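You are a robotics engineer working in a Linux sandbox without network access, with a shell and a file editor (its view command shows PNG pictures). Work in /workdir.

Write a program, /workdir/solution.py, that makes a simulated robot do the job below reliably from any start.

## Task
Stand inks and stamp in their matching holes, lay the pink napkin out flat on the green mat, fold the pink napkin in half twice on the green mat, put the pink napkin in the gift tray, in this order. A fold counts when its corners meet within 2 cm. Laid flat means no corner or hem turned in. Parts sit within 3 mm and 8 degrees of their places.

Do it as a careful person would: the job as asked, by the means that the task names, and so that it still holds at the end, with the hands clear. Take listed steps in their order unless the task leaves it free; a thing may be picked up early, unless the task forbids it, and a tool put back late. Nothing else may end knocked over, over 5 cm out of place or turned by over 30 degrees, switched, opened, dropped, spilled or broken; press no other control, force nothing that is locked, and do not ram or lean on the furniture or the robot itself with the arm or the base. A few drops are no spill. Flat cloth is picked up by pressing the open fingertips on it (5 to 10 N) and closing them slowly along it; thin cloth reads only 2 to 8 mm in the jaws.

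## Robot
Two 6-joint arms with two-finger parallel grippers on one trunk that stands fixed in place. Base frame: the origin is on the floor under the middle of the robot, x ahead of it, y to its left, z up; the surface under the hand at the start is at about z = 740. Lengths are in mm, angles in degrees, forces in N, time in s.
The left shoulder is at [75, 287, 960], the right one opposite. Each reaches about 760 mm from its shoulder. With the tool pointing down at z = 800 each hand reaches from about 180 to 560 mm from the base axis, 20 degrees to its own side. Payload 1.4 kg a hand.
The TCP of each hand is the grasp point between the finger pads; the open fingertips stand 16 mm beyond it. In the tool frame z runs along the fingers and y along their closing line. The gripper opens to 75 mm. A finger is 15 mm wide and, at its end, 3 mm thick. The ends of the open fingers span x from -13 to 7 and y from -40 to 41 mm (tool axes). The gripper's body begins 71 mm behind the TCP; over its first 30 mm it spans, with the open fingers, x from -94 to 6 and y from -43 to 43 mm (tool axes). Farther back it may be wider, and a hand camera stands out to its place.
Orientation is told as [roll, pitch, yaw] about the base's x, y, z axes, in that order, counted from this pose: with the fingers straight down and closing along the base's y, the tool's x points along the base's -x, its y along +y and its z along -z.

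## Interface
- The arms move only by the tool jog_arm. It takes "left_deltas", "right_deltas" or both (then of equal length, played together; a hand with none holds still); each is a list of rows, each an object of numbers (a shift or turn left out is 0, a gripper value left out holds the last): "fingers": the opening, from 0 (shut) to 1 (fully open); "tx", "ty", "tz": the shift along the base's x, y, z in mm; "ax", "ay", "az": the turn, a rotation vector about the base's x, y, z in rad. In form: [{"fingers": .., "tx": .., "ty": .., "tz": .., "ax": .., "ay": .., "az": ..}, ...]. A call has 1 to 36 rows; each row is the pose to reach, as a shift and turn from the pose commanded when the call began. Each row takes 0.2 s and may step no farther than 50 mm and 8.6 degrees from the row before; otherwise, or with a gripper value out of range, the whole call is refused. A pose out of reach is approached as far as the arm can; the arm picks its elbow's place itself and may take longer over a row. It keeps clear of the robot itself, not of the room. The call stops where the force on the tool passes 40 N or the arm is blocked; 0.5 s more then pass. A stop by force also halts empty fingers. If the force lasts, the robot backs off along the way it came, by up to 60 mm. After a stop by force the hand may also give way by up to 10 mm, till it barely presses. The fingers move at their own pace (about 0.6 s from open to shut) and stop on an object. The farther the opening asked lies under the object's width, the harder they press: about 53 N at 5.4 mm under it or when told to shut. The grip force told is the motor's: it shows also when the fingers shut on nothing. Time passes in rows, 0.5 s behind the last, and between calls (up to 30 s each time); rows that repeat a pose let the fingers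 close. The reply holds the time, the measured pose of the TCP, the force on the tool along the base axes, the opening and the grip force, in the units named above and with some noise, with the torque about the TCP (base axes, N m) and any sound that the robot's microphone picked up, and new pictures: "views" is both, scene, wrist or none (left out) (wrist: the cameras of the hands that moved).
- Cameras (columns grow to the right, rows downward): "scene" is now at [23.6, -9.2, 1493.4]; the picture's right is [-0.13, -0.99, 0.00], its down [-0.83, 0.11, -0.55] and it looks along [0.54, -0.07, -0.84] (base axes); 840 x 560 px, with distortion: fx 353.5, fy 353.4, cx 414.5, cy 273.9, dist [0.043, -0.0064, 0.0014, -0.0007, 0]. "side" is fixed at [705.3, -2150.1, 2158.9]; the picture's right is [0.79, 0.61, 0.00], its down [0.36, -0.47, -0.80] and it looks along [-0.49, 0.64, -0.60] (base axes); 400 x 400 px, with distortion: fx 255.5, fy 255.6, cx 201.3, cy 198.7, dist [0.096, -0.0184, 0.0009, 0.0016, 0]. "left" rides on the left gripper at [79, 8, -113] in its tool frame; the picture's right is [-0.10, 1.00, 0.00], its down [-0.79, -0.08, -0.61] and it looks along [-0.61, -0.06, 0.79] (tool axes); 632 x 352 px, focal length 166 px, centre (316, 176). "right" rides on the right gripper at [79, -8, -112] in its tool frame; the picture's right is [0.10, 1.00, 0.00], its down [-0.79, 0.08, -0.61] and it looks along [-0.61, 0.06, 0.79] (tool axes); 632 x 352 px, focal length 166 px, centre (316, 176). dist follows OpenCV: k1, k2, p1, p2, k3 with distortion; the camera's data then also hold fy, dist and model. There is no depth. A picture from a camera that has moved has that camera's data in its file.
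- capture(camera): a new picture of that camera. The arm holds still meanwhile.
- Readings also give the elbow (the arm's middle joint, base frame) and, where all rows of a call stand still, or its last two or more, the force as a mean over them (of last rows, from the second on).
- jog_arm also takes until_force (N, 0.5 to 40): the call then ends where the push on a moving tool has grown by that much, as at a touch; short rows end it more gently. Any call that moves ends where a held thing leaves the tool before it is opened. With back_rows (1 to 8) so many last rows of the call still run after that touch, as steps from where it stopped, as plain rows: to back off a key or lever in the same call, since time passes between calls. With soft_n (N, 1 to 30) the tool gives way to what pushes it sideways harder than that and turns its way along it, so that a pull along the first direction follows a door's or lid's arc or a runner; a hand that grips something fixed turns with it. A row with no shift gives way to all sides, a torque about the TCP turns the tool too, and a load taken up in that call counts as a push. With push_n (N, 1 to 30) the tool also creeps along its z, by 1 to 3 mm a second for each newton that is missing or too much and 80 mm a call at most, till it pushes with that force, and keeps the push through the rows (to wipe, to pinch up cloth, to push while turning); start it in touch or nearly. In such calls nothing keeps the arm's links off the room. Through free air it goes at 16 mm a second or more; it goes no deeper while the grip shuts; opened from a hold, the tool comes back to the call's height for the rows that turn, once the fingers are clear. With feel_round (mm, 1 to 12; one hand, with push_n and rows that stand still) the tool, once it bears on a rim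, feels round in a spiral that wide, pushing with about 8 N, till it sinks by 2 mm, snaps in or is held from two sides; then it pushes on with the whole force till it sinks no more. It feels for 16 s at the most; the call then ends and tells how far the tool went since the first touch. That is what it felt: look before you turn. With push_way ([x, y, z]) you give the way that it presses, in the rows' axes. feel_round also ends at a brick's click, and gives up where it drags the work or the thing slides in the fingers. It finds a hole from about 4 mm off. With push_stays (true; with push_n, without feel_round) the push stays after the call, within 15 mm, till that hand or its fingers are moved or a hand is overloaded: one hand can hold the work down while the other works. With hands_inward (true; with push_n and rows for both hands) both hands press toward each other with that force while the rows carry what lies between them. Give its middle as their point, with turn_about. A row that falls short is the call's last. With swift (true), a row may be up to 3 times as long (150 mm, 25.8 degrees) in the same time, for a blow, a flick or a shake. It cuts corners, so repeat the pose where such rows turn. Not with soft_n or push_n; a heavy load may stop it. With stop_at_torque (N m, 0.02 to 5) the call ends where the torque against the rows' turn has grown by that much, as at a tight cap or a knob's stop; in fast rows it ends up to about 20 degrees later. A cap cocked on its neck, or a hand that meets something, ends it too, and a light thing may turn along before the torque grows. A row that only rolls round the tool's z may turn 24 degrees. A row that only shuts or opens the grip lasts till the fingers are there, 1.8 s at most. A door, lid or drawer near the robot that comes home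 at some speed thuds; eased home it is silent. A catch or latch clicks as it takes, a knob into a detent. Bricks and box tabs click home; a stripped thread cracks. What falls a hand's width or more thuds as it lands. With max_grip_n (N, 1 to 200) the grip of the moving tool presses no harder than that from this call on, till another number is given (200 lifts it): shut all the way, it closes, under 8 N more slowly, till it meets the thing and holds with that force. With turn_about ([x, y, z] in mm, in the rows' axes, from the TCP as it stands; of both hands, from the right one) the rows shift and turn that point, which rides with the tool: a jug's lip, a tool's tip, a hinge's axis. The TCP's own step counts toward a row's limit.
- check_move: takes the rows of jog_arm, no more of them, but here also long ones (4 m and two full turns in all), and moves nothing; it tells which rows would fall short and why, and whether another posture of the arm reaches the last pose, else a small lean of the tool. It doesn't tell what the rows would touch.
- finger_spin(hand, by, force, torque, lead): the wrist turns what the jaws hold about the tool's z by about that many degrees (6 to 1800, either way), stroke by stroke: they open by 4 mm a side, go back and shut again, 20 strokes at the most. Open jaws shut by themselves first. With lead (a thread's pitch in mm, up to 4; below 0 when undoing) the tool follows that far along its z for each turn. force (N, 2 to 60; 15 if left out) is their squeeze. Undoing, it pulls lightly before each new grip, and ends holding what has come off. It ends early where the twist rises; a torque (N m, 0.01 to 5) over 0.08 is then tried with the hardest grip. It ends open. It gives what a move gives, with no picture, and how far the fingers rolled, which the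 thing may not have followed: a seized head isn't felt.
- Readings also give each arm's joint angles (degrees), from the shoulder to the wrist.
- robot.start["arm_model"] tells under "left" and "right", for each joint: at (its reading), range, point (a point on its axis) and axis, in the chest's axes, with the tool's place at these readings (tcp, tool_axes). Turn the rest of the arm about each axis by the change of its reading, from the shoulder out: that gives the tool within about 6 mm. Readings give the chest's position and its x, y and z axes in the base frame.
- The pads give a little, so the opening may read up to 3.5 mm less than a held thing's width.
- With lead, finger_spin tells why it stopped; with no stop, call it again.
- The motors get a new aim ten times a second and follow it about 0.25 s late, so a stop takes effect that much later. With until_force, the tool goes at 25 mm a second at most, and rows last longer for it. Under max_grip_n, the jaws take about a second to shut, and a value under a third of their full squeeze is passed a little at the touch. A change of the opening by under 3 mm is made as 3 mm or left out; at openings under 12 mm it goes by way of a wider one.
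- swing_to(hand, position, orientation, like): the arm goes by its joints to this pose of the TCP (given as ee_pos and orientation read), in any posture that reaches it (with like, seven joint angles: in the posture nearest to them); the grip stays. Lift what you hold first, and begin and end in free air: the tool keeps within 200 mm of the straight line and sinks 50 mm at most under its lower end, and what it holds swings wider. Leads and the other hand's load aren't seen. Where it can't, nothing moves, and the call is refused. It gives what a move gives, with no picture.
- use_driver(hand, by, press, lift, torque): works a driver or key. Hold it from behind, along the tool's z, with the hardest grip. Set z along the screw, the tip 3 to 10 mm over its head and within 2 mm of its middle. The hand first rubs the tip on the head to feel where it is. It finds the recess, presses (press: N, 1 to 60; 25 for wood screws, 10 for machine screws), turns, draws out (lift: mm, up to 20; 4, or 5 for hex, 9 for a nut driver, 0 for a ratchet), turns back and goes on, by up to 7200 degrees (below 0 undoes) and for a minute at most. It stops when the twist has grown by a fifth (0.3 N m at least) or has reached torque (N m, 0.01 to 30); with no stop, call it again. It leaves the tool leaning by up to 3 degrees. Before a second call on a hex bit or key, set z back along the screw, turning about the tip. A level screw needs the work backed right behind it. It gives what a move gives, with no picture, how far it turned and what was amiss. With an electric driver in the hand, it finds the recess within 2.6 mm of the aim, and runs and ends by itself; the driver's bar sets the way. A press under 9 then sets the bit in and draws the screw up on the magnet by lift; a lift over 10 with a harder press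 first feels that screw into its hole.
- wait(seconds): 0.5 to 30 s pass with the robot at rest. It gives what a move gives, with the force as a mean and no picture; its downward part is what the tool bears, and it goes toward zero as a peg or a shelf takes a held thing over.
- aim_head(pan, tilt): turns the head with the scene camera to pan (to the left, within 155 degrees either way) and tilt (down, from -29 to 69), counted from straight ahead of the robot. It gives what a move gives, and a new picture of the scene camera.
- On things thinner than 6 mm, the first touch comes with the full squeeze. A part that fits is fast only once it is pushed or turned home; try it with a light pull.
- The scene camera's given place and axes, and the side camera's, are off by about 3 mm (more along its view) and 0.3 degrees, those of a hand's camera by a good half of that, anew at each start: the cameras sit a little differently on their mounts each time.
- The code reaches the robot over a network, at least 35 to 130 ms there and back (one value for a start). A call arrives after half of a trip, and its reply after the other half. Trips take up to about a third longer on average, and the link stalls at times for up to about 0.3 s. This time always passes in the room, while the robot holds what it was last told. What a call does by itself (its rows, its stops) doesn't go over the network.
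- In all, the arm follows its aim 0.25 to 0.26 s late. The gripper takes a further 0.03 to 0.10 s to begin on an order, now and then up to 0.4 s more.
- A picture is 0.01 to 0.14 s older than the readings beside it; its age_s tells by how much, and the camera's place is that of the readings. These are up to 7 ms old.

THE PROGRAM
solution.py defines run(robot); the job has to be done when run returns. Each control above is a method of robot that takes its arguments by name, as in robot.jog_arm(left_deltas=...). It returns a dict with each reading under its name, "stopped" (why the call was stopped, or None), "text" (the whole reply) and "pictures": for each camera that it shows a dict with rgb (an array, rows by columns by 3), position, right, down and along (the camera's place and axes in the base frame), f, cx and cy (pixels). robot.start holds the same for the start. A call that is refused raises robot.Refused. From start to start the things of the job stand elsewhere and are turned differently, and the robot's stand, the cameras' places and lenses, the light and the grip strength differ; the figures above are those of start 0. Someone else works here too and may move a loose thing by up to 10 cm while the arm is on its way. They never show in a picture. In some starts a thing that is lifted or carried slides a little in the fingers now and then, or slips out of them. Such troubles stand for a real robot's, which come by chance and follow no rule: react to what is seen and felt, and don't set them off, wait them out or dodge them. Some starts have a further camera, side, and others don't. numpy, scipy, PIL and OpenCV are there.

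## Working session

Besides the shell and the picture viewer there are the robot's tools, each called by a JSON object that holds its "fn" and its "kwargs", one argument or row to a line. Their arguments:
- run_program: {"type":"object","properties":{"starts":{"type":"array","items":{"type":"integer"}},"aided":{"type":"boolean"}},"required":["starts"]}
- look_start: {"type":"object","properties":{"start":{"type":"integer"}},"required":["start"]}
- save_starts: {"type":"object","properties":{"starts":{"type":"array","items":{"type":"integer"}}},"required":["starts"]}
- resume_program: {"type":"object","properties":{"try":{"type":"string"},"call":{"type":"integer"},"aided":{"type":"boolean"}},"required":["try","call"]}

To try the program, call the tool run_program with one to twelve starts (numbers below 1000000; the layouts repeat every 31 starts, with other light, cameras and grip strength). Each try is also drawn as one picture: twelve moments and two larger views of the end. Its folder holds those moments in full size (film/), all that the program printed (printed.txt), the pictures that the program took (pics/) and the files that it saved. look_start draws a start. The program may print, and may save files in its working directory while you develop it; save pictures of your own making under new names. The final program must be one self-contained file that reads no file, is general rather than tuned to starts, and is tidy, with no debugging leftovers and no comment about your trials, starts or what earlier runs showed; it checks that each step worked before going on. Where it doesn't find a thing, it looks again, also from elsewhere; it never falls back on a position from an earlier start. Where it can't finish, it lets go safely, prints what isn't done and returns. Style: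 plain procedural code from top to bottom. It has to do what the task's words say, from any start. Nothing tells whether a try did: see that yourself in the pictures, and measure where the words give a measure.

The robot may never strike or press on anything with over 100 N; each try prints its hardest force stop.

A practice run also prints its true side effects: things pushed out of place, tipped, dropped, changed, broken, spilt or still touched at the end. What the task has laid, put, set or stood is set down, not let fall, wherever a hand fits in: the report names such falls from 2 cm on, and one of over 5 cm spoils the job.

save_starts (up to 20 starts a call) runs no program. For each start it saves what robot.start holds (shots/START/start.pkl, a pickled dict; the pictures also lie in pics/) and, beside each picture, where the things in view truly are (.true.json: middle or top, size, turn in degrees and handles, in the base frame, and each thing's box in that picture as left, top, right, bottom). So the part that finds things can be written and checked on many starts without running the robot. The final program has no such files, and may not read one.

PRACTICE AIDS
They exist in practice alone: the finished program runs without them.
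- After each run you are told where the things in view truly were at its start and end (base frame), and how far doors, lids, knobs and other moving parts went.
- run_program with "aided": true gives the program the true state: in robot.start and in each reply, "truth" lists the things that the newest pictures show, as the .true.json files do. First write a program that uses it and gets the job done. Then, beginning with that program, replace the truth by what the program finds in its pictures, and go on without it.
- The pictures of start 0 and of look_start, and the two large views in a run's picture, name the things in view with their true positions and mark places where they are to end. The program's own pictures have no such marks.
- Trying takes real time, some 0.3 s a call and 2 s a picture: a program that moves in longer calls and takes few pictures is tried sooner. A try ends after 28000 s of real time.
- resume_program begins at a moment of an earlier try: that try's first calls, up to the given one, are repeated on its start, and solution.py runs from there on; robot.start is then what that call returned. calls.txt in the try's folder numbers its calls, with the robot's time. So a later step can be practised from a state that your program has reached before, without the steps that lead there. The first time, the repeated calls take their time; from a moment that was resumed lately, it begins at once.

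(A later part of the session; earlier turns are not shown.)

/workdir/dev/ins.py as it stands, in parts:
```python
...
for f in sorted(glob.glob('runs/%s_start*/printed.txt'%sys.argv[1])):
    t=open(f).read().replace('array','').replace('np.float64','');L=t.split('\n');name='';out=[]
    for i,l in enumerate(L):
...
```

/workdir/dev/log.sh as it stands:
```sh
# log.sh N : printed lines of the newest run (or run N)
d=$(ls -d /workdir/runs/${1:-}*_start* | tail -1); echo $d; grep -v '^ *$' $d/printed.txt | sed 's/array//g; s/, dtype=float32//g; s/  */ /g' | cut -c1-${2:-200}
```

View /tmp/a.png

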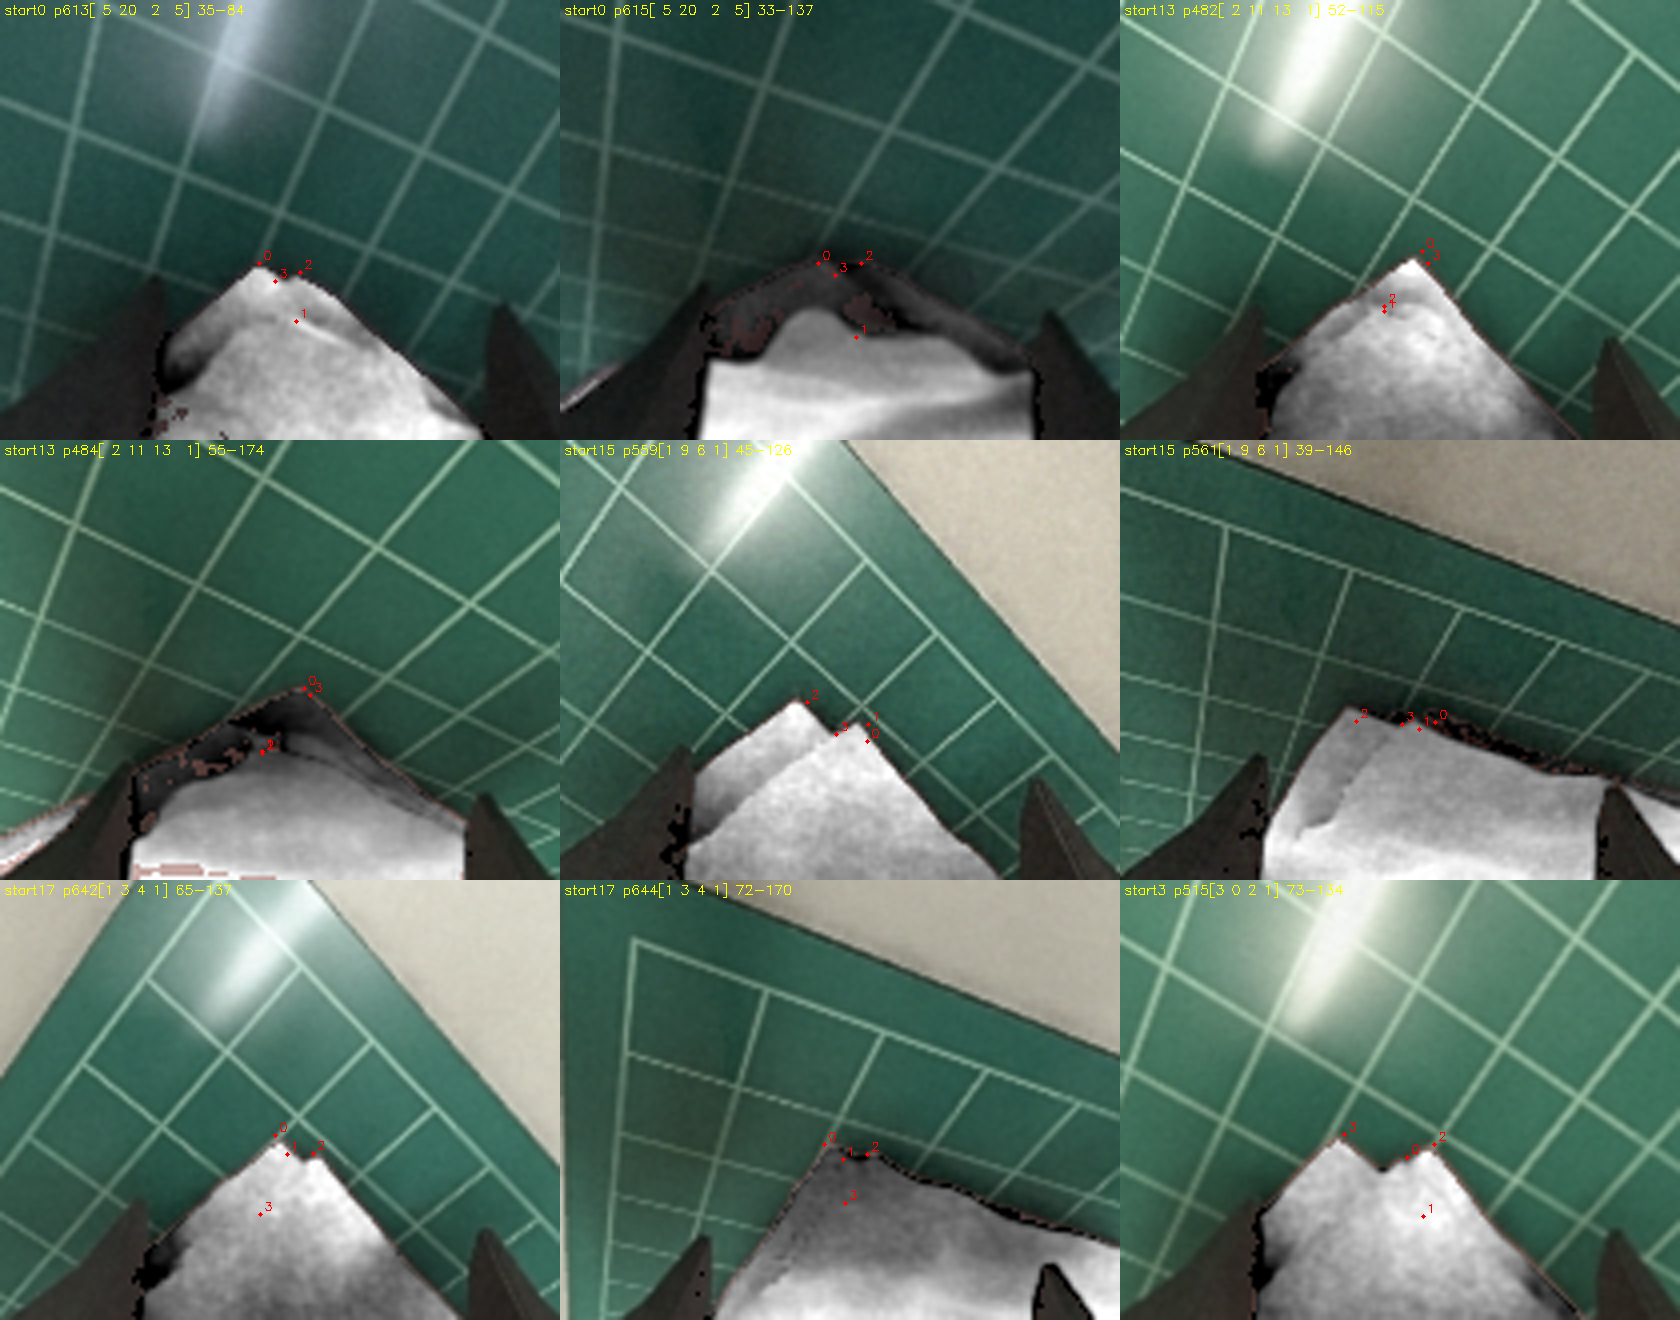

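```bash
cd /workdir; cat dev/t39.py; python3 dev/t39.py 082 | cut -c1-420; sed -n 1,40p dev/p2_see.py
```

```text
import sys,re,glob,ast
import numpy as np
run=sys.argv[1]
for d in sorted(glob.glob('/workdir/runs/%s_start*'%run),key=lambda s:int(s.split('start')[1])):
    print('==',d);z=None;held=''
    for l in open(d+'/printed.txt'):
        m=re.match(r'\[(\d+) (\d+)s r(\d+)\] (.*)',l)
        if not m: continue
        c,t,r,x=m.groups()
        k=re.search(r'open [\d.]+ top \S+ (\[\[.*\]\])',x)
        if k: C=np.array(ast.literal_eval(k.group(1)))
        if x.startswith('edge'): held=x[x.rfind('] [')+2:] if '] [' in x else ''
        if x.startswith('RESULT'):
            a,ro=re.search(r'area (\S+) rough (\S+)',x).groups()
            if float(a)>0.85:
                dep=[int(float(v)) for v in re.search(r'depth \[(.*)\]',x).group(1).split()]
                near=''.join(str(k) for k in np.argsort(C[:,0])[:2])
                print('  ',c,x.split()[1].ljust(7),a,ro.ljust(5),'depth',dep,'z',(C[:,2]-742).tolist(),'near',near,held)
            held=''
        if x.startswith('JUDGE'): print('      ',x[:45])
== /workdir/runs/082_start0
   475 hang    0.886 37.7  depth [-3, -3, 7, -4] z [0, 10, 7, 1] near 01 [(1, 35), (0, 36)]
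   497 spread  0.881 37.3  depth [-3, 29, -2, -2] z [19, 1, 2, 1] near 30 [(0, 39), (3, 35)]
   519 spread  0.994 10.0  depth [-2, 3, -2, -3] z [5, 12, 2, 1] near 30 [(0, 31), (3, 36)]
   531 pull    1.001 8.0   depth [-3, 4, -3, -5] z [5, 12, 2, 5] near 30 
   543 pull    1.017 6.1   depth [-3, 4, -3, -5] z [4, 12, 2, 9] near 03 
       JUDGE fold1 [ 16   7 312 311 318 305] rect [1
       JUDGE fold2 [18  6 18  5 10 15] rect [159 162
       JUDGE tray [19  6 21  4  9 18] rect [158 165]
       JUDGE home [20  7 22  4  9 17] rect [161 167]
   772 open    0.878 38.2  depth [-3, 32, -3, 1] z [-1, 1, 3, 9] near 21 
   807 spread  0.940 25.2  depth [-4, 19, -4, 0] z [1, 1, 8, 7] near 21 [(2, 34), (1, 17)]
   818 pull    0.968 19.4  depth [-4, 18, -6, 1] z [1, 1, 7, 8] near 21 
   836 spread  0.909 28.3  depth [-4, 24, -6, 4] z [1, 1, 1, 11] near 12 [(3, 31), (0, 35)]
   852 stroke  0.882 36.8  depth [-4, 34, -6, 3] z [1, 1, 1, 11] near 21 
   870 spread  0.943 24.4  depth [-2, 28, -6, 4] z [4, 1, 10, 11] near 21 [(3, 30), (0, 33)]
   882 pull    0.968 22.8  depth [-4, 21, -6, 6] z [2, 1, 10, 15] near 21 
   898 stroke  0.933 20.9  depth [-4, 31, -6, 5] z [3, 1, 10, 14] near 21 
== /workdir/runs/082_start1
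   416 hang    0.981 7.0   depth [-2, -2, -4, -3] z [4, 1, 1, 1] near 10 [(1, 27), (0, 35)]
   428 pull    0.999 4.9   depth [-2, -2, -4, -3] z [3, 1, 1, 1] near 10 
       JUDGE fold1 [310 315   3   7 310 315] rect [1
   495 hang    0.991 6.3   depth [-3, -3, -4, -4] z [2, 1, 1, 1] near 10 [(1, 30), (0, 28)]
       JUDGE fold1 [313 314   7  15 320 306] rect [1
       JUDGE fold2 [26 33  1 52 25 31] rect [155 179
   661 hang    0.878 38.0  depth [17, -3, -3, 2] z [1, 1, 1, 12] near 01 [(1, 19), (0, 10)]
   689 spread  0.976 8.0   depth [-2, 2, -5, 1] z [1, 1, 1, 9] near 30 [(1, 37), (2, 36)]
   701 pull    1.002 8.0   depth [-1, 2, -5, 1] z [2, 1, 1, 9] near 30 
   713 pull    1.000 7.3   depth [-2, 1, -5, 1] z [1, 1, 1, 9] near 03 
       JUDGE fold1 [ 40  24 308 309 333 284] rect [1
   770 hang    0.983 6.7   depth [-2, 1, -2, -3] z [1, 1, 4, 4] near 30 [(1, 26), (3, 12)]
   782 pull    1.013 4.6   depth [-2, -1, -4, -3] z [2, 1, 3, 5] near 30 
       JUDGE fold1 [ 40  20 307 311 331 287] rect [1
   841 hang    0.976 9.2   depth [-3, -2, -6, -4] z [1, 1, 1, 4] near 03 [(1, 25), (3, 17)]
   853 pull    1.007 5.5   depth [-2, -3, -5, -3] z [2, 1, 1, 5] near 03 
       JUDGE fold1 [ 28   9 276 310 302 284] rect [1
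       JUDGE fold2 [25 21 23 17 13 16] rect [152 173
== /workdir/runs/082_start3
   428 hang    0.988 7.8   depth [-3, 2, -3, -2] z [1, 13, 1, 1] near 23 [(3, 34), (2, 34)]
   438 pull    1.010 4.0   depth [-3, -2, -3, -2] z [1, 5, 1, 1] near 23 
       JUDGE fold1 [315 316   7   1 315 316] rect [1
       JUDGE fold2 [18 21 21 15  7 29] rect [160 165
   604 spread  0.974 11.4  depth [-2, 3, 6, -2] z [2, 10, 1, 2] near 12 [(2, 19), (1, 22)]
   615 pull    0.974 11.6  depth [-3, 4, 6, -2] z [2, 10, 1, 2] near 12 
   633 spread  0.985 8.1   depth [-4, 3, -1, -1] z [2, 11, 1, 3] near 21 [(3, 32), (0, 33)]
   644 pull    1.011 6.4   depth [-3, 3, -2, -2] z [2, 9, 1, 3] near 21 
       JUDGE fold1 [ 29  34 298 309 324 284] rect [1
   715 hang    1.001 8.0   depth [-2, 4, -1, -4] z [4, 10, 1, 1] near 21 [(3, 31), (1, 5)]
   727 pull    1.016 7.0   depth [-2, 4, -1, -5] z [5, 8, 1, 1] near 21 
       JUDGE fold1 [ 32  31 297 311 326 282] rect [1
   810 hang    0.995 8.8   depth [-3, 4, -2, -3] z [4, 10, 1, 1] near 21 [(2, 31), (1, 21)]
   821 pull    1.016 8.6   depth [-4, 5, -1, -3] z [4, 10, 1, 1] near 21 
   833 pull    1.012 7.9   depth [-3, 5, -2, -3] z [4, 8, 1, 1] near 21 
       JUDGE fold1 [ 27  21 301 316 326 292] rect [1
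       JUDGE fold2 [21 20 14 24 19 22] rect [157 167
== /workdir/runs/082_start5
   411 hang    0.984 10.9  depth [-4, 7, -4, -5] z [2, 1, 1, 1] near 01 [(1, 12), (0, 36)]
   423 pull    0.991 5.7   depth [-4, -3, -4, -5] z [2, 1, 1, 1] near 10 
       JUDGE fold1 [304 312  22   3 309 307] rect [1
       JUDGE fold2 [28 25 21 12 37 21] rect [159 170
   571 hang    0.960 12.6  depth [-2, 7, -3, 8] z [5, 1, 1, 1] near 23 [(1, 31), (2, 35)]
   583 pull    0.981 10.5  depth [-2, 13, -3, -4] z [5, 3, 1, 1] near 32 
   595 pull    0.997 8.1   depth [-2, 7, -4, -3] z [5, 1, 1, 1] near 32 
       JUDGE fold1 [300 312  21   7 319 293] rect [1
       JUDGE fold2 [22 12 27  4 14 20] rect [159 163
   835 spread  0.956 13.7  depth [-2, 13, -3, -6] z [1, 8, 6, 16] near 32 [(2, 37), (3, 36)]
   847 pull    0.975 11.1  depth [-2, 13, -4, -5] z [1, 8, 5, 14] near 23 
   872 spread  0.957 13.3  depth [-2, 13, -3, -4] z [1, 9, 2, 3] near 23 [(2, 33), (3, 35)]
   884 pull    0.990 7.2   depth [-3, 13, -4, -4] z [1, 8, 2, 2] near 23 
       JUDGE fold1 [299 313  42  27 336 275] rect [1
== /workdir/runs/082_start6
   468 hang    0.972 11.5  depth [-2, -3, -4, -3] z [1, 3, 14, 1] near 03 [(0, 35), (3, 34)]
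   480 pull    0.992 9.6   depth [-2, -3, -2, -4] z [1, 4, 13, 1] near 03 
   492 pull    0.998 9.4   depth [-3, -3, -3, -3] z [1, 4, 13, 1] near 03 
   504 pull    0.999 9.9   depth [-3, -3, -2, -3] z [1, 4, 13, 1] near 03 
   531 spread  0.952 14.9  depth [-3, -2, -2, -4] z [1, 5, 6, 1] near 30 [(1, 34), (2, 35)]
   543 pull    1.000 5.9   depth [-2, -2, -2, -3] z [1, 5, 6, 1] near 03 
       JUDGE fold1 [ 29  19 311 314 333 292] rect [1
   613 hang    0.987 6.1   depth [-3, 0, -3, -6] z [1, 8, 9, 1] near 03 [(1, 31), (3, 21)]
       JUDGE fold1 [ 79  31 312 313 342 282] rect [1
       JUDGE fold2 [ 70  14  57 103 116  44] rect [1
== /workdir/runs/082_start7
   415 hang    0.930 26.6  depth [-3, 15, 0, -3] z [1, 1, 16, 1] near 10 [(1, 11), (0, 36)]
   456 spread  0.984 13.3  depth [-3, 8, -3, 8] z [1, 0, 11, 1] near 12 [(3, 33), (0, 36)]
   468 pull    1.001 10.9  depth [-4, 8, -2, 9] z [1, 1, 11, 1] near 21 
   474 pull    1.001 10.7  depth [-4, 8, -2, 9] z [1, 1, 11, 1] near 21 
   486 pull    1.000 11.6  depth [-4, 8, -3, 8] z [1, 1, 11, 1] near 21 
   510 spread  0.992 15.2  depth [-4, 7, -1, -1] z [1, 5, 6, 1] near 21 [(2, 32), (1, 18)]
   522 pull    0.994 13.2  depth [-5, 7, -2, 2] z [1, 5, 6, 1] near 21 
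   537 stroke  0.915 26.5  depth [-4, 4, -3, 2] z [1, 4, 5, 1] near 12 
   564 spread  0.900 31.3  depth [-1, 11, -2, 11] z [1, 3, 5, 1] near 21 [(2, 34), (1, 21)]
   605 spread  0.913 27.3  depth [14, 1, -2, 6] z [1, 1, 4, -1] near 21 [(3, 14), (0, 34)]
   633 flip    0.860 43.8  depth [-8, 42, -4, 0] z [14, 6, 7, 10] near 30 [(2, 33), (1, 25)]
   649 stroke  0.875 39.0  depth [-8, 7, 0, -1] z [16, 10, 6, 10] near 30 
   672 spread  0.949 17.6  depth [-6, 7, 3, 0] z [14, 13, 13, 10] near 03 [(2, 35), (1, 20)]
   683 pull    0.990 12.2  depth [-3, 8, 3, 4] z [8, 14, 14, 15] near 03 
   699 stroke  0.898 31.8  depth [-8, 6, 3, 3] z [20, 13, 13, 14] near 03 
   723 spread  0.975 10.9  depth [-6, 8, -2, 1] z [12, 11, 3, 14] near 30 [(2, 29), (1, 24)]
   735 pull    1.010 8.7   depth [-5, 10, -2, 2] z [8, 12, 4, 13] near 03 
   747 pull    1.008 8.2   depth [-5, 10, -2, 2] z [8, 13, 5, 13] near 03 
       JUDGE fold1 [ 38  18 299 311 330 281] rect [1
       JUDGE fold2 [46 19 29 15 33 33] rect [166 171
   919 hang    0.936 20.0  depth [-3, 9, -2, 6] z [1, 1, 1, 1] near 21 [(2, 28), (1, 23)]
   931 pull    0.958 23.6  depth [-4, 8, -3, 9] z [1, 1, 1, 1] near 21 
   953 spread  0.982 11.3  depth [-3, 7, -2, 9] z [2, 1, 1, 1] near 21 [(3, 16), (0, 33)]
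   965 pull    0.999 11.1  depth [-2, 6, -2, 9] z [2, 1, 1, 1] near 21 
== /workdir/runs/082_start10
   408 hang    0.907 29.0  depth [-2, 38, 14, 10] z [1, 1, 19, 9] near 03 [(0, 36), (3, 15)]
   446 spread  0.919 25.4  depth [-3, 9, 13, 4] z [2, 1, 20, 14] near 30 [(0, 34), (3, 19)]
   457 pull    0.919 25.2  depth [-2, -4, 11, 5] z [2, 1, 8, 16] near 03 
   495 spread  0.895 32.7  depth [-3, 8, 8, 8] z [2, 1, 8, 18] near 03 [(1, 34), (2, 14)]
   507 stroke  0.892 33.7  depth [-3, 9, 8, 7] z [1, 1, 8, 18] near 03 
   559 spread  0.940 29.3  depth [-1, -1, -3, -1] z [13, 1, 7, 18] near 03 [(0, 35), (3, 14)]
   577 stroke  0.921 24.8  depth [-2, 3, -2, -3] z [5, 1, 8, 6] near 30 
   610 spread  0.958 13.2  depth [-3, 0, 0, -3] z [5, 1, 8, 7] near 30 [(1, 26), (2, 33)]
   622 pull    0.994 11.1  depth [-2, 0, -1, -4] z [14, 1, 8, 8] near 30 
   696 hang    0.999 6.6   depth [-2, -1, -3, -1] z [1, 8, 1, 7] near 12 [(1, 29), (2, 35)]
   708 pull    1.002 8.3   depth [-2, -1, -3, -3] z [1, 9, 1, 3] near 21 
   719 pull    1.012 5.5   depth [-3, 0, -2, -1] z [1, 9, 1, 8] near 21 
       JUDGE fold1 [ 15   7 300 306 309 297] rect [1
       JUDGE fold2 [70 61 22 21 48 83] rect [179 199
   948 spread  0.946 16.9  depth [5, -1, 2, -2] z [9, 1, 10, -1] near 10 [(2, 41), (3, 30)]
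== /workdir/runs/082_start11
   411 hang    0.975 10.3  depth [-1, 9, -3, -1] z [18, 1, 1, 0] near 30 [(0, 36), (3, 32)]
   423 pull    0.993 11.6  depth [-2, 9, -3, -3] z [17, 1, 1, 1] near 03 
   467 spread  0.983 7.8   depth [2, -4, -2, -2] z [15, 1, 1, -1] near 32 [(3, 36), (2, 34)]
   479 pull    1.000 5.8   depth [3, -4, -2, -2] z [14, 1, 1, 1] near 32 
       JUDGE fold1 [298 313  24  11 319 293] rect [1
       JUDGE fold2 [37 46 41 14 59 31] rect [175 186
   636 spread  0.980 12.4  depth [2, 2, -2, 14] z [19, 1, 1, 1] near 01 [(1, 18), (0, 23)]
   648 pull    0.987 11.8  depth [3, -4, -3, 12] z [19, 1, 1, 1] near 01 
   693 spread  0.952 14.8  depth [3, -3, -4, 9] z [19, 1, 1, 1] near 10 [(2, 34), (3, 17)]
   705 pull    0.984 9.6   depth [0, -1, -5, 9] z [19, 1, 1, 1] near 01 
   717 pull    0.990 7.7   depth [-1, -1, -4, 9] z [17, 1, 1, 1] near 01 
       JUDGE fold1 [297 306  17   1 306 297] rect [1
       JUDGE fold2 [30 36 22 24 15 45] rect [163 176
== /workdir/runs/082_start13
   387 spread  0.992 8.7   depth [-3, 6, -3, -3] z [1, 1, 1, 1] near 10 [(1, 18), (0, 35)]
   399 pull    1.006 6.9   depth [-3, 1, -2, -3] z [1, 1, 1, 1] near 01 
       JUDGE fold1 [307 307   8   6 313 301] rect [1
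       JUDGE fold2 [16 16  3  3 16 16] rect [160 162
       JUDGE tray [18 19  2  3 19 17] rect [159 163]
       JUDGE tray [22 23  3  1 23 22] rect [158 168]
       JUDGE home [21 24  2  2 23 22] rect [162 170]
   790 spread  0.902 30.5  depth [-2, 2, 15, -3] z [1, 1, 1, 1] near 03 [(0, 13), (3, 35)]
   818 spread  0.879 37.8  depth [-2, 3, 13, -4] z [1, 2, 1, 2] near 03 [(1, 26), (2, 4)]
   859 hang    0.877 38.4  depth [-2, 3, 9, -3] z [0, 1, 1, 1] near 03 [(0, 33), (3, 35)]
   875 stroke  0.864 42.5  depth [-2, 2, 9, -3] z [1, 1, 1, 1] near 03 
   900 spread  0.881 37.1  depth [-2, 2, 9, -4] z [1, 1, 1, 1] near 03 [(0, 36), (3, 36)]
== /workdir/runs/082_start15
   458 hang    0.961 12.1  depth [-4, -1, -2, -3] z [1, 3, -1, 1] near 23 [(2, 29), (3, 35)]
   470 pull    0.979 8.2   depth [-2, 0, -2, -3] z [5, 5, 1, 1] near 23 
   482 pull    0.989 6.0   depth [-2, -1, -2, -3] z [4, 2, 1, 1] near 23 
       JUDGE fold1 [314 316  10   8 321 309] rect [1
       JUDGE fold2 [11 13 15  8 19 12] rect [162 170
       JUDGE tray [12 13 16  8 20 14] rect [161 171]
       JUDGE tray [12 13 16  8 19 14] rect [161 171]
       JUDGE tray [12 16 13  7 21 12] rect [163 171]
       JUDGE home [13 17 12  7 22 12] rect [159 170]
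   811 hang    0.944 17.4  depth [-2, -4, -4, -2] z [1, 9, 1, 2] near 10 [(0, 35), (1, 38)]
   823 pull    0.975 7.7   depth [-1, -5, -4, -3] z [1, 10, 1, 2] near 01 
       JUDGE fold1 [304 311  16  19 320 295] rect [1
== /workdir/runs/082_start16
   481 hang    0.909 36.3  depth [22, 9, -3, -3] z [1, 1, 1, 0] near 30 [(0, 15), (3, 34)]
   509 spread  0.993 10.3  depth [-1, 11, -3, -2] z [7, 1, -1, -1] near 32 [(3, 38), (2, 34)]
   521 pull    0.991 9.9   depth [-1, 11, -4, -4] z [7, 1, 1, 1] near 23 
   533 pull    1.013 10.5  depth [0, 11, -3, -3] z [8, 1, 4, 1] near 23 
   545 pull    1.007 8.9   depth [-1, 12, -4, -4] z [8, 1, 3, 1] near 23 
       JUDGE fold1 [299 313  30  16 328 283] rect [1
       JUDGE fold2 [28 28 42 16 24 15] rect [168 168
   724 hang    0.993 13.6  depth [-2, 5, 2, 20] z [1, 14, 13, 1] near 01 [(0, 32), (1, 13)]
   736 pull    1.002 13.5  depth [-2, 4, 3, 20] z [1, 13, 14, 1] near 01 
   767 spread  0.980 14.0  depth [-2, 2, 4, 20] z [0, 14, 14, 1] near 01 [(0, 32), (1, 34)]
   779 pull    0.998 14.2  depth [-2, 2, 5, 21] z [1, 14, 14, 1] near 01 
   811 spread  0.976 14.5  depth [-3, 7, 5, 21] z [1, 9, 15, 1] near 01 [(0, 31), (1, 36)]
   823 pull    1.001 12.7  depth [-3, 7, 5, 20] z [1, 9, 14, 1] near 01 
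   839 stroke  0.943 17.6  depth [-3, -2, 5, 19] z [1, 16, 14, 1] near 01 
   864 spread  0.981 12.5  depth [-3, -2, 3, 20] z [1, 16, 14, 1] near 01 [(0, 34), (1, 31)]
== /workdir/runs/082_start17
   406 open    0.892 33.6  depth [17, -2, -3, -2] z [4, 1, 1, 1] near 32 
   559 spread  0.982 8.2   depth [-4, -3, -3, 1] z [4, 1, 1, 11] near 01 [(1, 33), (0, 36)]
   570 pull    1.001 4.8   depth [-3, -3, -3, 0] z [3, 1, 1, 11] near 01 
       JUDGE fold1 [314 312   1  11 313 313] rect [1
       JUDGE fold2 [ 5 23  6 22 10 19] rect [155 162
   801 hang    0.950 15.7  depth [-6, -2, -5, 10] z [10, 1, 1, 1] near 01 [(0, 41), (1, 33)]
   815 pull    0.973 9.3   depth [-4, -2, -4, 11] z [8, 1, 1, 1] near 10 


# ---------------------------------------------------------------- finding the inks, the stamp and the tray

# Hue (degrees), its spread and the saturation of each colour, with the table taken as white.
COLOURS = {'blue': (-133, 25, 0.45), 'red': (-3, 13, 0.45), 'yellow': (46, 9, 0.55), 'green': (126, 27, 0.28),
           'brown': (29, 12, 0.42), 'pink': (-32, 24, 0.13)}
# The parts' shapes as (radius, height) from the foot up: sides and ends of the coloured outline, arcs that show as
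# edges (1: the far half, -1: the near half), heights of solid colour and of the label, and (height, width) to grip at.
INK = {'radius': 13, 'sides': [(13, 5), (13, 31), (13, 34), (13, 37), (10, 50), (10, 53), (10, 56)],
       'ends': [(10, 58, 1), (13, 1.5, -1)], 'arcs': [(13, 9.4, -1), (13, 28.2, -1), (10, 58, -1)],
       'solid': (33, 42, 50), 'label': (15, 22), 'grips': ((28, 26), (44, 20)), 'lying grip': (28, 26)}
STAMP = {'radius': 15, 'sides': [(15, 6), (15, 11), (15, 16), (15, 21), (7.7, 33), (12, 47), (12, 50)],
         'ends': [(11, 53, 1), (15, 3, -1)], 'arcs': [(15, 22, -1)],
         'solid': (10, 20, 32), 'label': (), 'grips': ((32, 23), (40, 23)), 'lying grip': (44, 23)}
PARTS = {'blue': INK, 'red': INK, 'yellow': INK, 'green': INK, 'brown': STAMP}
# The tray in its own frame: outer half size, the holes with their rings' outer radii, and the free floor.
TRAY_HALF = np.array([105.0, 140.0])
HOLES = {'blue': (-80.3, -106.3), 'red': (-41.2, -106.3), 'yellow': (-2.0, -106.3), 'green': (37.1, -106.3),
         'brown': (78.3, -106.3)}
RINGS = {'blue': 18.7, 'red': 18.7, 'yellow': 18.7, 'green': 18.7, 'brown': 20.7}
FLOOR_MIDDLE = np.array([0.0, 31.0])
FLOOR_HALF = np.array([101.0, 105.0])
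STRIP_Z = 763.0
FLOOR_Z = 745.0
RIM_Z = 768.0


def likeness(pic, *colours):
    """For each pixel, from 0 to 1, how much it has one of these colours."""
    hue, saturation, value = cv2.split(cv2.cvtColor(np.float32(smooth(pic, 0.7) / pic['white']), cv2.COLOR_RGB2HSV))
    return np.max([np.exp(-(wrap(hue - middle) / spread) ** 4) * np.minimum(saturation * value / (value + 0.05) / full, 1)
                   for middle, spread, full in map(COLOURS.get, colours)], 0)


def edge_pixels(pic, sides, arcs, feet, axes, step):
    """Pixels just inside and just outside of a part's edges, for each of these feet and axes."""
    view = feet + 30 * axes - pic['position']
    aside = unit(np.cross(axes, view))
    upward = unit(np.cross(view, aside))
```

```bash
cd /workdir; for s in 3 5 6 7; do d=runs/082_start$s; echo "== $d"; grep -E "^\[[0-9]+ [0-9]+s r[0-9]+\] (fold |before|centred|pinch 44 7|pinch 70|pinch 54|pinch 74|pinched|hanging|laid|JUDGE|nip)" $d/printed.txt | sed 's/array//g; s/, dtype=float32//g; s/  */ /g; s/, /,/g; s/^\[[^]]*\]//' | grep -v '^ laid' | cut -c1-170; done | head -130
```

```text
== runs/082_start3
 fold 10 [487.7 -23.6 0.4] [412.4 54.9 -45. ] {'left': [137.0,-80.0,1.0],'right': [-137.0,90.0,1.0]}
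 before [[155,158,-159,-153],[155,-160,-153,157]] [1 5 1 1] [24.3,23.8]
 centred left 151.4 160.3
 centred right 160.1 158.7
 pinch 44 7 [('l',[482,113,-80,1]),('r',[488,-161,90,1])] [[[2,-1],[1,5]],[[1,-3],[0,1]],[[3,1],[0,1]]] [1.7,1.7]
 pinched [[131,138,-140,-133],[158,-156,-154,159]] [1 7 1 1] [1.7,1.7]
 hanging [[217,244,216,209],[153,-149,-156,151]] [15 23 20 8] [1.7,1.7]
 JUDGE fold1 [315 316 7 1 315 316] rect [159 320] area 222 sides [318 154 317 157] [[136,151,149,136],[161,-155,-155,161]] [1 8 1 1]
 fold 14 [459.9 8.6 46.6] [380. -30.1 -20. ] {'left': [58.0,-90.0,40.0],'right': [-58.0,90.0,4.0]}
 before [[158,-158,-158,158],[-75,-80,-78,-74]] [1 8 1 1] [75.0,74.9]
 centred left 161.7 164.4
 centred right 159.6 163.9
 pinch 70 10 [('l',[417,47,-43,40]),('r',[504,-30,137,4])] [[[-5,0],[4,6]],[[0,0],[0,-3]],[[-2,-1],[1,0]]] [2.3,3.2]
 pinched [[128,-125,-126,137],[-74,-81,-81,-69]] [1 8 1 1] [2.3,3.2]
 hanging [[224,170,202,220],[-89,-71,-95,-83]] [20 25 18 5] [2.3,3.2]
 JUDGE fold2 [18 21 21 15 7 29] rect [160 165] area 159 sides [166 161 155 158] [[134,117,132,147],[-68,-61,-75,-59]] [3 0 2 1]
 fold 10 [474.1 -24.9 -0. ] [412.4 54.9 -45. ] {'left': [137.0,-80.0,1.0],'right': [-137.0,90.0,1.0]}
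 before [[157,-147,-154,156],[-152,-149,156,154]] [2 9 1 3] [24.3,23.8]
 centred left 154.2 160.7
 centred right 160.3 160.1
 pinch 44 7 [('l',[471,111,-80,1]),('r',[474,-162,90,1])] [[[1,-2],[-1,6]],[[1,0],[2,-2]],[[1,1],[-1,5]],[[-1,-2],[1,-2]]] [2.7,2.1]
 pinched [[136,-130,-126,142],[-160,-142,160,151]] [2 9 1 1] [2.7,2.1]
 hanging [[214,204,247,257],[-152,-132,158,150]] [17 32 53 32] [2.3,2.1]
 JUDGE fold1 [ 29 34 298 309 324 284] rect [163 331] area 226 sides [332 168 325 149] [[148,134,120,151],[-158,-133,165,151]] [ 2 1 10 3]
 fold 10 [470.3 -20.1 1.9] [412.4 54.9 -45. ] {'left': [137.0,-80.0,1.0],'right': [-137.0,90.0,1.0]}
 before [[158,-145,-154,157],[-157,-147,157,152]] [5 8 1 1] [23.9,24.1]
 centred left 108.3 161.1
 centred right 157.6 162.6
 pinch 44 7 [('l',[466,117,-78,1]),('r',[477,-157,92,1])] [[[3,-1],[1,5]],[[2,-2],[0,2]]] [1.7,1.7]
 pinched [[142,-125,-124,137],[-159,-140,162,156]] [4 8 1 1] [1.7,1.7]
 hanging [[223,204,224,219],[-158,-136,159,144]] [19 32 42 18] [1.7,1.7]
 JUDGE fold1 [ 32 31 297 311 326 282] rect [161 333] area 224 sides [336 160 322 151] [[151,136,107,134],[-156,-127,168,156]] [ 3 1 12 1]
 fold 10 [486.7 -21. -0.9] [412.4 54.9 -45. ] {'left': [137.0,-80.0,1.0],'right': [-137.0,90.0,1.0]}
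 before [[155,-145,-154,156],[-159,-144,159,156]] [4 8 1 1] [23.9,23.8]
 centred left 153.6 160.2
 centred right 159.5 159.1
 pinch 44 7 [('l',[486,116,-81,1]),('r',[484,-158,89,1])] [[[1,0],[1,2]]] [7.4,1.7]
 pinched [[138,-126,-130,138],[-160,-141,164,156]] [3 8 1 1] [7.4,1.7]
 hanging [[228,195,229,229],[-169,-148,146,140]] [21 34 23 6] [7.2,1.7]
 JUDGE fold1 [ 27 21 301 316 326 292] rect [159 329] area 223 sides [331 157 317 150] [[151,137,123,142],[-164,-140,161,152]] [1 1 9 6]
 fold 14 [459.8 2.4 49. ] [380. -30.1 -20. ] {'left': [57.0,-90.0,40.0],'right': [-57.0,90.0,4.0]}
 before [[-166,-141,161,150],[-69,-57,-64,-82]] [1 1 9 6] [74.7,74.7]
 centred left 168.0 162.9
 centred right 162.8 172.3
 pinch 70 10 [('l',[418,42,-41,40]),('r',[506,-31,139,4])] [[[-5,-2],[0,2]],[[2,-1],[1,1]]] [2.9,2.9]
 pinched [[-129,-108,128,116],[-69,-56,-62,-79]] [ 1 1 10 5] [2.9,2.9]
 hanging [[206,223,235,229],[-63,-50,-54,-72]] [ 9 31 26 38] [2.7,3.0]
 JUDGE fold2 [21 20 14 24 19 22] rect [157 167] area 158 sides [156 168 152 161] [[140,122,130,120],[-52,-42,-46,-64]] [ 1 6 17 12]
== runs/082_start5
 fold 12 [430.2 69.5 4.7] [347.5 84.8 -40. ] {'left': [136.0,-80.0,1.0],'right': [-136.0,90.0,1.0]}
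 before [[-159,-155,157,153],[-152,151,152,-161]] [2 1 1 1] [24.5,24.5]
 centred left 121.3 154.7
 centred right 158.2 156.8
 pinch 44 7 [('l',[419,205,-75,1]),('r',[441,-66,95,1])] [[[1,-1],[-2,1]]] [2.2,1.8]
 pinched [[-137,-130,138,137],[-154,154,156,-160]] [2 1 1 1] [2.2,1.8]
 hanging [[216,228,227,237],[-153,147,157,-155]] [15 30 23 21] [2.2,1.8]
 JUDGE fold1 [304 312 22 3 309 307] rect [159 319] area 220 sides [316 149 318 154] [[145,114,135,145],[-158,145,151,-160]] [-1 13 18 1]
 fold 24 [397.2 40.3 51.7] [380. 19.8 -10. ] {'left': [56.0,-90.0,40.0],'right': [-56.0,90.0,12.0]}
 before [[-158,146,151,-160],[-74,-52,-73,-73]] [-1 13 18 1] [74.9,74.9]
 centred left 155.6 162.7
 centred right 156.9 172.4
 pinch 70 10 [('l',[351,72,-38,40]),('r',[446,12,142,12])] [[[0,0],[2,3]],[[-3,0],[1,-1]]] [2.5,3.2]
 pinched [[-128,118,119,-114],[-77,-53,-77,-81]] [ 1 10 12 3] [2.5,3.2]
 hanging [[202,236,232,200],[-69,-64,-83,-75]] [ 1 28 33 16] [2.5,3.2]
 JUDGE fold2 [28 25 21 12 37 21] rect [159 170] area 158 sides [161 174 151 154] [[143,121,115,133],[-55,-61,-79,-63]] [ 1 18 8 1]
 fold 12 [415.6 80. 0.6] [347.5 84.8 -40. ] {'left': [135.0,-80.0,1.0],'right': [-135.0,90.0,1.0]}
 before [[152,144,-156,-157],[160,-136,-164,147]] [5 1 1 1] [24.5,24.1]
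 centred left 158.4 161.3
 centred right 159.5 151.5
 pinch 44 7 [('l',[413,215,-79,1]),('r',[413,-55,91,1])] [[[-1,-1],[-1,3]],[[-1,-2],[1,1]]] [1.8,1.8]
 pinched [[134,124,-141,-129],[162,-137,-155,153]] [5 1 1 1] [1.8,1.8]
 hanging [[211,211,208,212],[159,-135,-157,147]] [16 29 14 14] [1.4,1.8]
 JUDGE fold1 [300 312 21 7 319 293] rect [158 324] area 223 sides [325 157 313 155] [[135,134,144,134],[160,-141,-160,153]] [ 8 2 -1 6]
 fold 23 [393.9 42.1 53. ] [380. 19.8 -10. ] {'left': [58.0,-90.0,40.0],'right': [-58.0,90.0,4.0]}
 before [[159,-142,-161,152],[-80,-64,-73,-79]] [ 8 2 -1 6] [74.5,74.9]
 centred left 154.9 163.3
 centred right 156.7 166.8
 pinch 70 10 [('l',[345,74,-37,40]),('r',[443,11,143,4])] [[[-2,-1],[3,4]],[[-2,0],[1,1]]] [2.5,3.2]
 pinched [[130,-107,-129,130],[-75,-66,-77,-73]] [7 2 3 6] [2.5,3.2]
 hanging [[230,214,209,226],[-82,-61,-71,-76]] [21 30 5 22] [2.5,3.2]
 JUDGE fold2 [22 12 27 4 14 20] rect [159 163] area 157 sides [163 157 156 154] [[131,112,139,130],[-71,-62,-66,-67]] [12 3 1 10]
 fold 12 [432.9 68.3 1.4] [347.5 84.8 -40. ] {'left': [136.0,-80.0,1.0],'right': [-136.0,90.0,1.0]}
 before [[149,138,-156,-155],[-162,138,155,-149]] [1 8 2 2] [23.8,24.5]
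 centred left 141.8 154.6
 centred right 156.8 152.9
 pinch 44 7 [('l',[423,203,-79,1]),('r',[434,-68,91,1])] [[[0,-1],[2,-2]]] [2.2,1.8]
 pinched [[116,114,-126,-134],[-166,133,161,-146]] [1 9 2 2] [2.2,1.8]
 hanging [[232,236,213,214],[-167,129,162,-147]] [35 34 41 24] [2.2,1.8]
 JUDGE fold1 [299 313 42 27 336 275] rect [159 334] area 220 sides [337 159 317 147] [[130,119,98,142],[-165,134,170,-141]] [-1 9 1 4]
== runs/082_start6
 fold 10 [480.5 -19.2 0.6] [410.6 56.2 -45. ] {'left': [137.0,-80.0,1.0],'right': [-137.0,90.0,1.0]}
 before [[-155,154,159,-155],[162,151,-154,-154]] [1 5 6 1] [24.0,23.8]
 centred left 106.0 156.8
 centred right 155.5 161.6
 pinch 44 7 [('l',[479,117,-79,1]),('r',[485,-156,91,1])] [[[2,-2],[5,1]],[[0,-3],[0,6]],[[1,-1],[0,1]]] [2.0,2.0]
 pinched [[-127,136,141,-139],[169,153,-158,-146]] [1 6 7 1] [2.0,2.0]
 hanging [[187,216,218,208],[166,148,-160,-143]] [25 14 15 15] [2.0,2.0]
 JUDGE fold1 [ 29 19 311 314 333 292] rect [159 330] area 221 sides [330 150 322 154] [[113,134,151,151],[173,153,-158,-139]] [1 6 5 1]
 fold 10 [497.8 -24.4 0.9] [410.6 56.2 -45. ] {'left': [136.0,-80.0,1.0],'right': [-136.0,90.0,1.0]}
 before [[-148,147,153,-153],[163,149,-161,-150]] [1 8 9 1] [38.2,37.8]
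 centred left 101.8 151.3
 centred right 152.8 155.6
 pinch 44 7 [('l',[496,112,-79,1]),('r',[501,-161,91,1])] [[[2,-4],[2,3]],[[1,-1],[4,0]]] [2.0,1.8]
 pinched [[-126,136,131,-137],[168,146,-164,-144]] [1 9 9 1] [2.0,1.8]
 hanging [[161,233,219,204],[150,141,-167,-149]] [36 18 21 23] [2.0,1.8]
 JUDGE fold1 [ 79 31 312 313 342 282] rect [161 326] area 216 sides [309 147 313 152] [[52,129,146,147],[166,148,-163,-133]] [1 9 8 1]
 fold 20 [452.2 3.6 46.6] [380. -28.8 -20. ] {'left': [55.0,-90.0,36.0],'right': [-55.0,90.0,4.0]}
 before [[174,154,-158,-127],[10,-66,-75,-77]] [1 9 8 1] [75.0,74.8]
 centred left 175.9 158.5
 centred right 161.2 162.8
 pinch 70 10 [('l',[418,48,-43,36]),('r',[493,-34,137,4])] [[[-5,-3],[3,2]],[[-1,-1],[1,2]],[[0,-2],[1,0]]] [16.0,3.0]
 pinched [[161,124,-110,-94],[15,-71,-96,-84]] [1 8 7 1] [16.0,3.0]
 hanging [[262,256,239,235],[17,-76,-99,-83]] [ 1 28 27 50] [12.0,3.0]
 JUDGE fold2 [ 70 14 57 103 116 44] rect [139 162] area 126 sides [143 125 123 121] [[216,158,102,116],[-173,-213,-200,-199]] [0 5 1 5]
== runs/082_start7
 fold 13 [441. -47.1 -2.4] [405.5 36.5 -40. ] {'left': [137.0,-80.0,1.0],'right': [-137.0,90.0,1.0]}
 before [[-157,146,156,-148],[-157,-141,157,143]] [ 8 13 5 13] [24.4,23.9]
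 centred left 157.1 161.2
 centred right 168.8 152.2
 pinch 44 7 [('l',[445,90,-82,1]),('r',[427,-184,88,1])] [[[3,-1],[0,4]],[[-1,-3],[2,0]],[[-2,-4],[1,1]],[[0,0],[1,1]]] [1.7,1.9]
 pinched [[-129,133,135,-127],[-160,-139,161,143]] [ 7 13 4 13] [1.7,1.9]
 hanging [[193,235,234,205],[-159,-134,162,133]] [36 17 23 24] [1.7,1.9]
 JUDGE fold1 [ 38 18 299 311 330 281] rect [168 329] area 226 sides [329 148 317 170] [[125,144,132,134],[-164,-133,166,147]] [ 1 13 3 1]
 fold 22 [456.8 -6.8 51.6] [380. -33.5 -20. ] {'left': [60.0,-90.0,40.0],'right': [-60.0,84.0,8.0]}
 before [[-166,-135,164,146],[-53,-74,-70,-71]] [ 1 13 3 1] [75.0,74.8]
 centred left 160.0 158.6
 centred right 166.4 119.0
 pinch 70 10 [('l',[411,31,-38,40]),('r',[504,-44,136,8])] [[[-4,1],[1,2]]] [2.3,2.5]
 pinched [[-139,-98,118,120],[-47,-69,-79,-70]] [ 1 13 6 1] [2.3,2.5]
```

```bash
cd /workdir; cat dev/tv.py; grep -h "stroke (\|stroke \[" runs/082_start7/printed.txt runs/082_start16/printed.txt | sed 's/array//g; s/np.float64//g; s/  */ /g' | cut -c1-330; python3 dev/tv.py /tmp/a.png 4 340 1.3 runs/082_start7/p{522,537,683,699}_head* runs/082_start16/p{823,839}_head* runs/082_start10/p{559,577}_head*  runs/082_start3/p{644,727}_head* runs/082_start6/p{543,613}_head*
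```

```text
# tv.py out cols size scale files...
exec(open('/workdir/dev/lib.py').read())
r=[topview(f,int(sys.argv[3]),float(sys.argv[4])) for f in sys.argv[5:]]
montage(sys.argv[1],[a[0] for a in r],int(sys.argv[2]),[a[2] for a in r])
[522 848s r1310] stroke [ 308.3 -152.6] [ 255.8 -221.8] ((-1.6666666666666679), 'right', 'left', {'right': (([ 308.3, -152.6]), (-217.1716329674595), (0.0), (30.0)), 'left': (([447.3, 30.6]), (-34.81948808336247), 6)}) depth [-5. 7. -2. 2.]
[537 883s r1354] RESULT stroke [291 294 264 302 412 402] area 0.915 rough 26.5 depth [-4. 4. -3. 2.]
[564 934s r1476] stroke [ 293.4 -124.6] [ 181.7 -196.1] ((3.587717219187244), 'right', 'left', {'right': (([ 293.4, -124.6]), (-57.376583179621946), (-12.0), (-30.0)), 'left': (([461.9, -16.8]), (-38.2496482906479), 12)}) depth [-1. 11. -2. 11.]
[580 966s r1527] RESULT stroke [272 221 266 286 364 372] area 0.800 rough 62.3 depth [-1. 2. -2. 12.]
[633 1069s r1766] stroke [ 549.2 -153.6] [ 699.2 -237. ] ((25.868845398837866), 'right', 'left', {'right': (([ 549.2, -153.6]), (60.93008271662855), (42.0), (-10.0)), 'left': (([374.4, -56.4]), (-48.582148230254454), 6)}) depth [-8. 42. -4. -0.]
[649 1102s r1824] RESULT stroke [266 278 290 285 387 405] area 0.875 rough 39.0 depth [-8. 7. -0. -1.]
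[683 1178s r1962] stroke [ 289. -163.7] [ 237.2 -204.5] ((1.333333333333334), 'right', 'left', {'right': (([ 289. , -163.7]), (-51.81021550702536), (0.0), (-30.0)), 'left': (([469.8, -21.5]), (-38.11510188028433), 15)}) depth [-3. 8. 3. 4.]
[699 1207s r2002] RESULT stroke [274 273 297 298 428 377] area 0.898 rough 31.8 depth [-8. 6. 3. 3.]
[823 1480s r3121] stroke [ 436.4 -120.7] [ 379.1 -168.3] ((10.0), 'right', 'left', {'right': (([ 436.4, -120.7]), (-50.324274635551916), (0.0), (-10.0)), 'left': (([567.2, -12.2]), (-31.612278689979824), 27)}) depth [-3. 7. 5. 20.]
[839 1510s r3169] RESULT stroke [288 293 286 288 424 392] area 0.943 rough 17.6 depth [-3. -2. 5. 19.]
```

View /tmp/a.png

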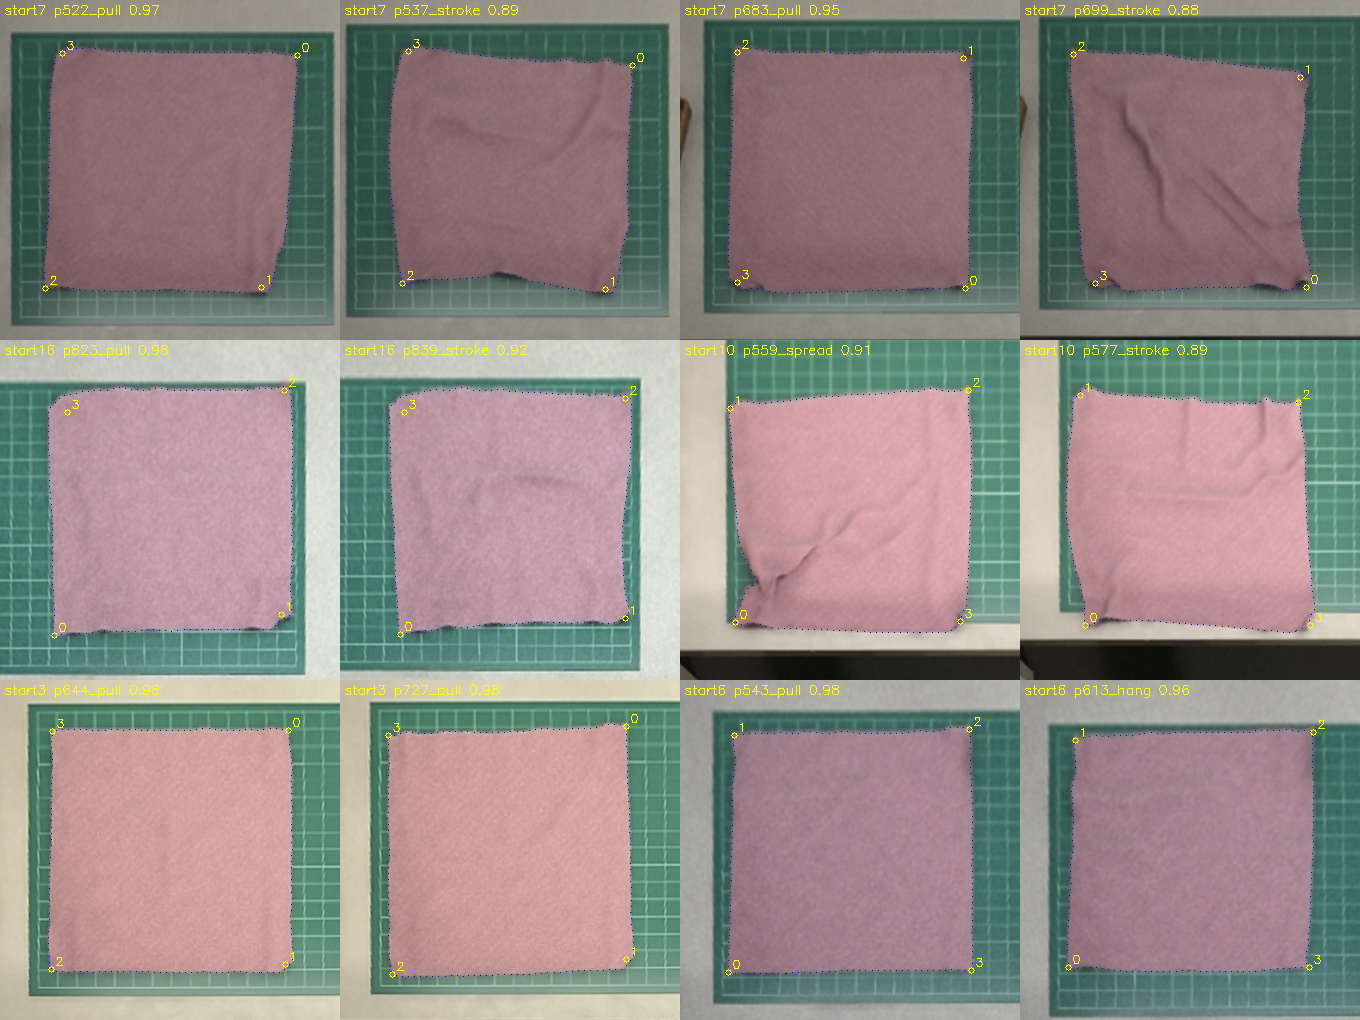

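```bash
cd /workdir; ls runs/082_start3 | grep -v '^p[0-9]'; sed -n '470,512p' runs/082_start3/calls.txt | cut -c1-200; grep -n "pinched\|hanging\|laid" runs/082_start3/printed.txt | head -6 | cut -c1-80
```

```text
calls.txt
ck_flat438.pkl
ck_flat644.pkl
ck_flat727.pkl
ck_flat833.pkl
ck_fold1_475.pkl
ck_fold1_683.pkl
ck_fold1_759.pkl
ck_fold1_862.pkl
ck_fold2_513.pkl
ck_fold2_899.pkl
ck_parts.pkl
ck_ready.pkl
film
film.png
pics
printed.txt
solution.py
470 768.9 s jog_arm
471 770.1 s jog_arm
472 775.1 s jog_arm
473 775.1 s capture
474 780.4 s jog_arm
475 781.1 s jog_arm
476 785.9 s jog_arm
477 790.7 s jog_arm
478 791.5 s jog_arm
479 795.8 s jog_arm
480 799.0 s jog_arm
481 805.2 s jog_arm
482 806.8 s jog_arm
483 807.7 s jog_arm
484 808.7 s jog_arm
485 809.7 s jog_arm
486 810.6 s jog_arm
487 811.4 s jog_arm
488 812.2 s jog_arm
489 813.3 s jog_arm
490 814.5 s jog_arm
491 815.5 s jog_arm
492 816.4 s jog_arm
493 817.4 s jog_arm
494 820.0 s jog_arm
495 822.4 s jog_arm
496 823.3 s jog_arm
497 825.9 s jog_arm
498 828.2 s jog_arm
499 829.2 s jog_arm
500 831.9 s jog_arm
501 840.5 s jog_arm
502 842.8 s jog_arm
503 844.6 s jog_arm
504 849.2 s jog_arm
505 850.2 s jog_arm
506 850.2 s capture
507 854.2 s jog_arm
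508 855.6 s jog_arm
509 857.0 s jog_arm
510 862.4 s jog_arm
511 862.4 s capture
512 868.9 s jog_arm
174:[463 754s r1202] pinched [[131, 138, -140, -133], [158, -156, -154, 159]] [1
175:[466 760s r1223] hanging [[217, 244, 216, 209], [153, -149, -156, 151]] [15 
176:[468 764s r1240] laid [[137, 151, 149, 136], [161, -155, -155, 161]] [1 7 1 
185:[504 843s r1402] pinched [[128, -125, -126, 137], [-74, -81, -81, -69]] [1 8
186:[507 850s r1440] hanging [[224, 170, 202, 220], [-89, -71, -95, -83]] [20 25
187:[509 854s r1467] laid [[135, 117, 132, 148], [-68, -61, -75, -59]] [3 0 2 1]
```

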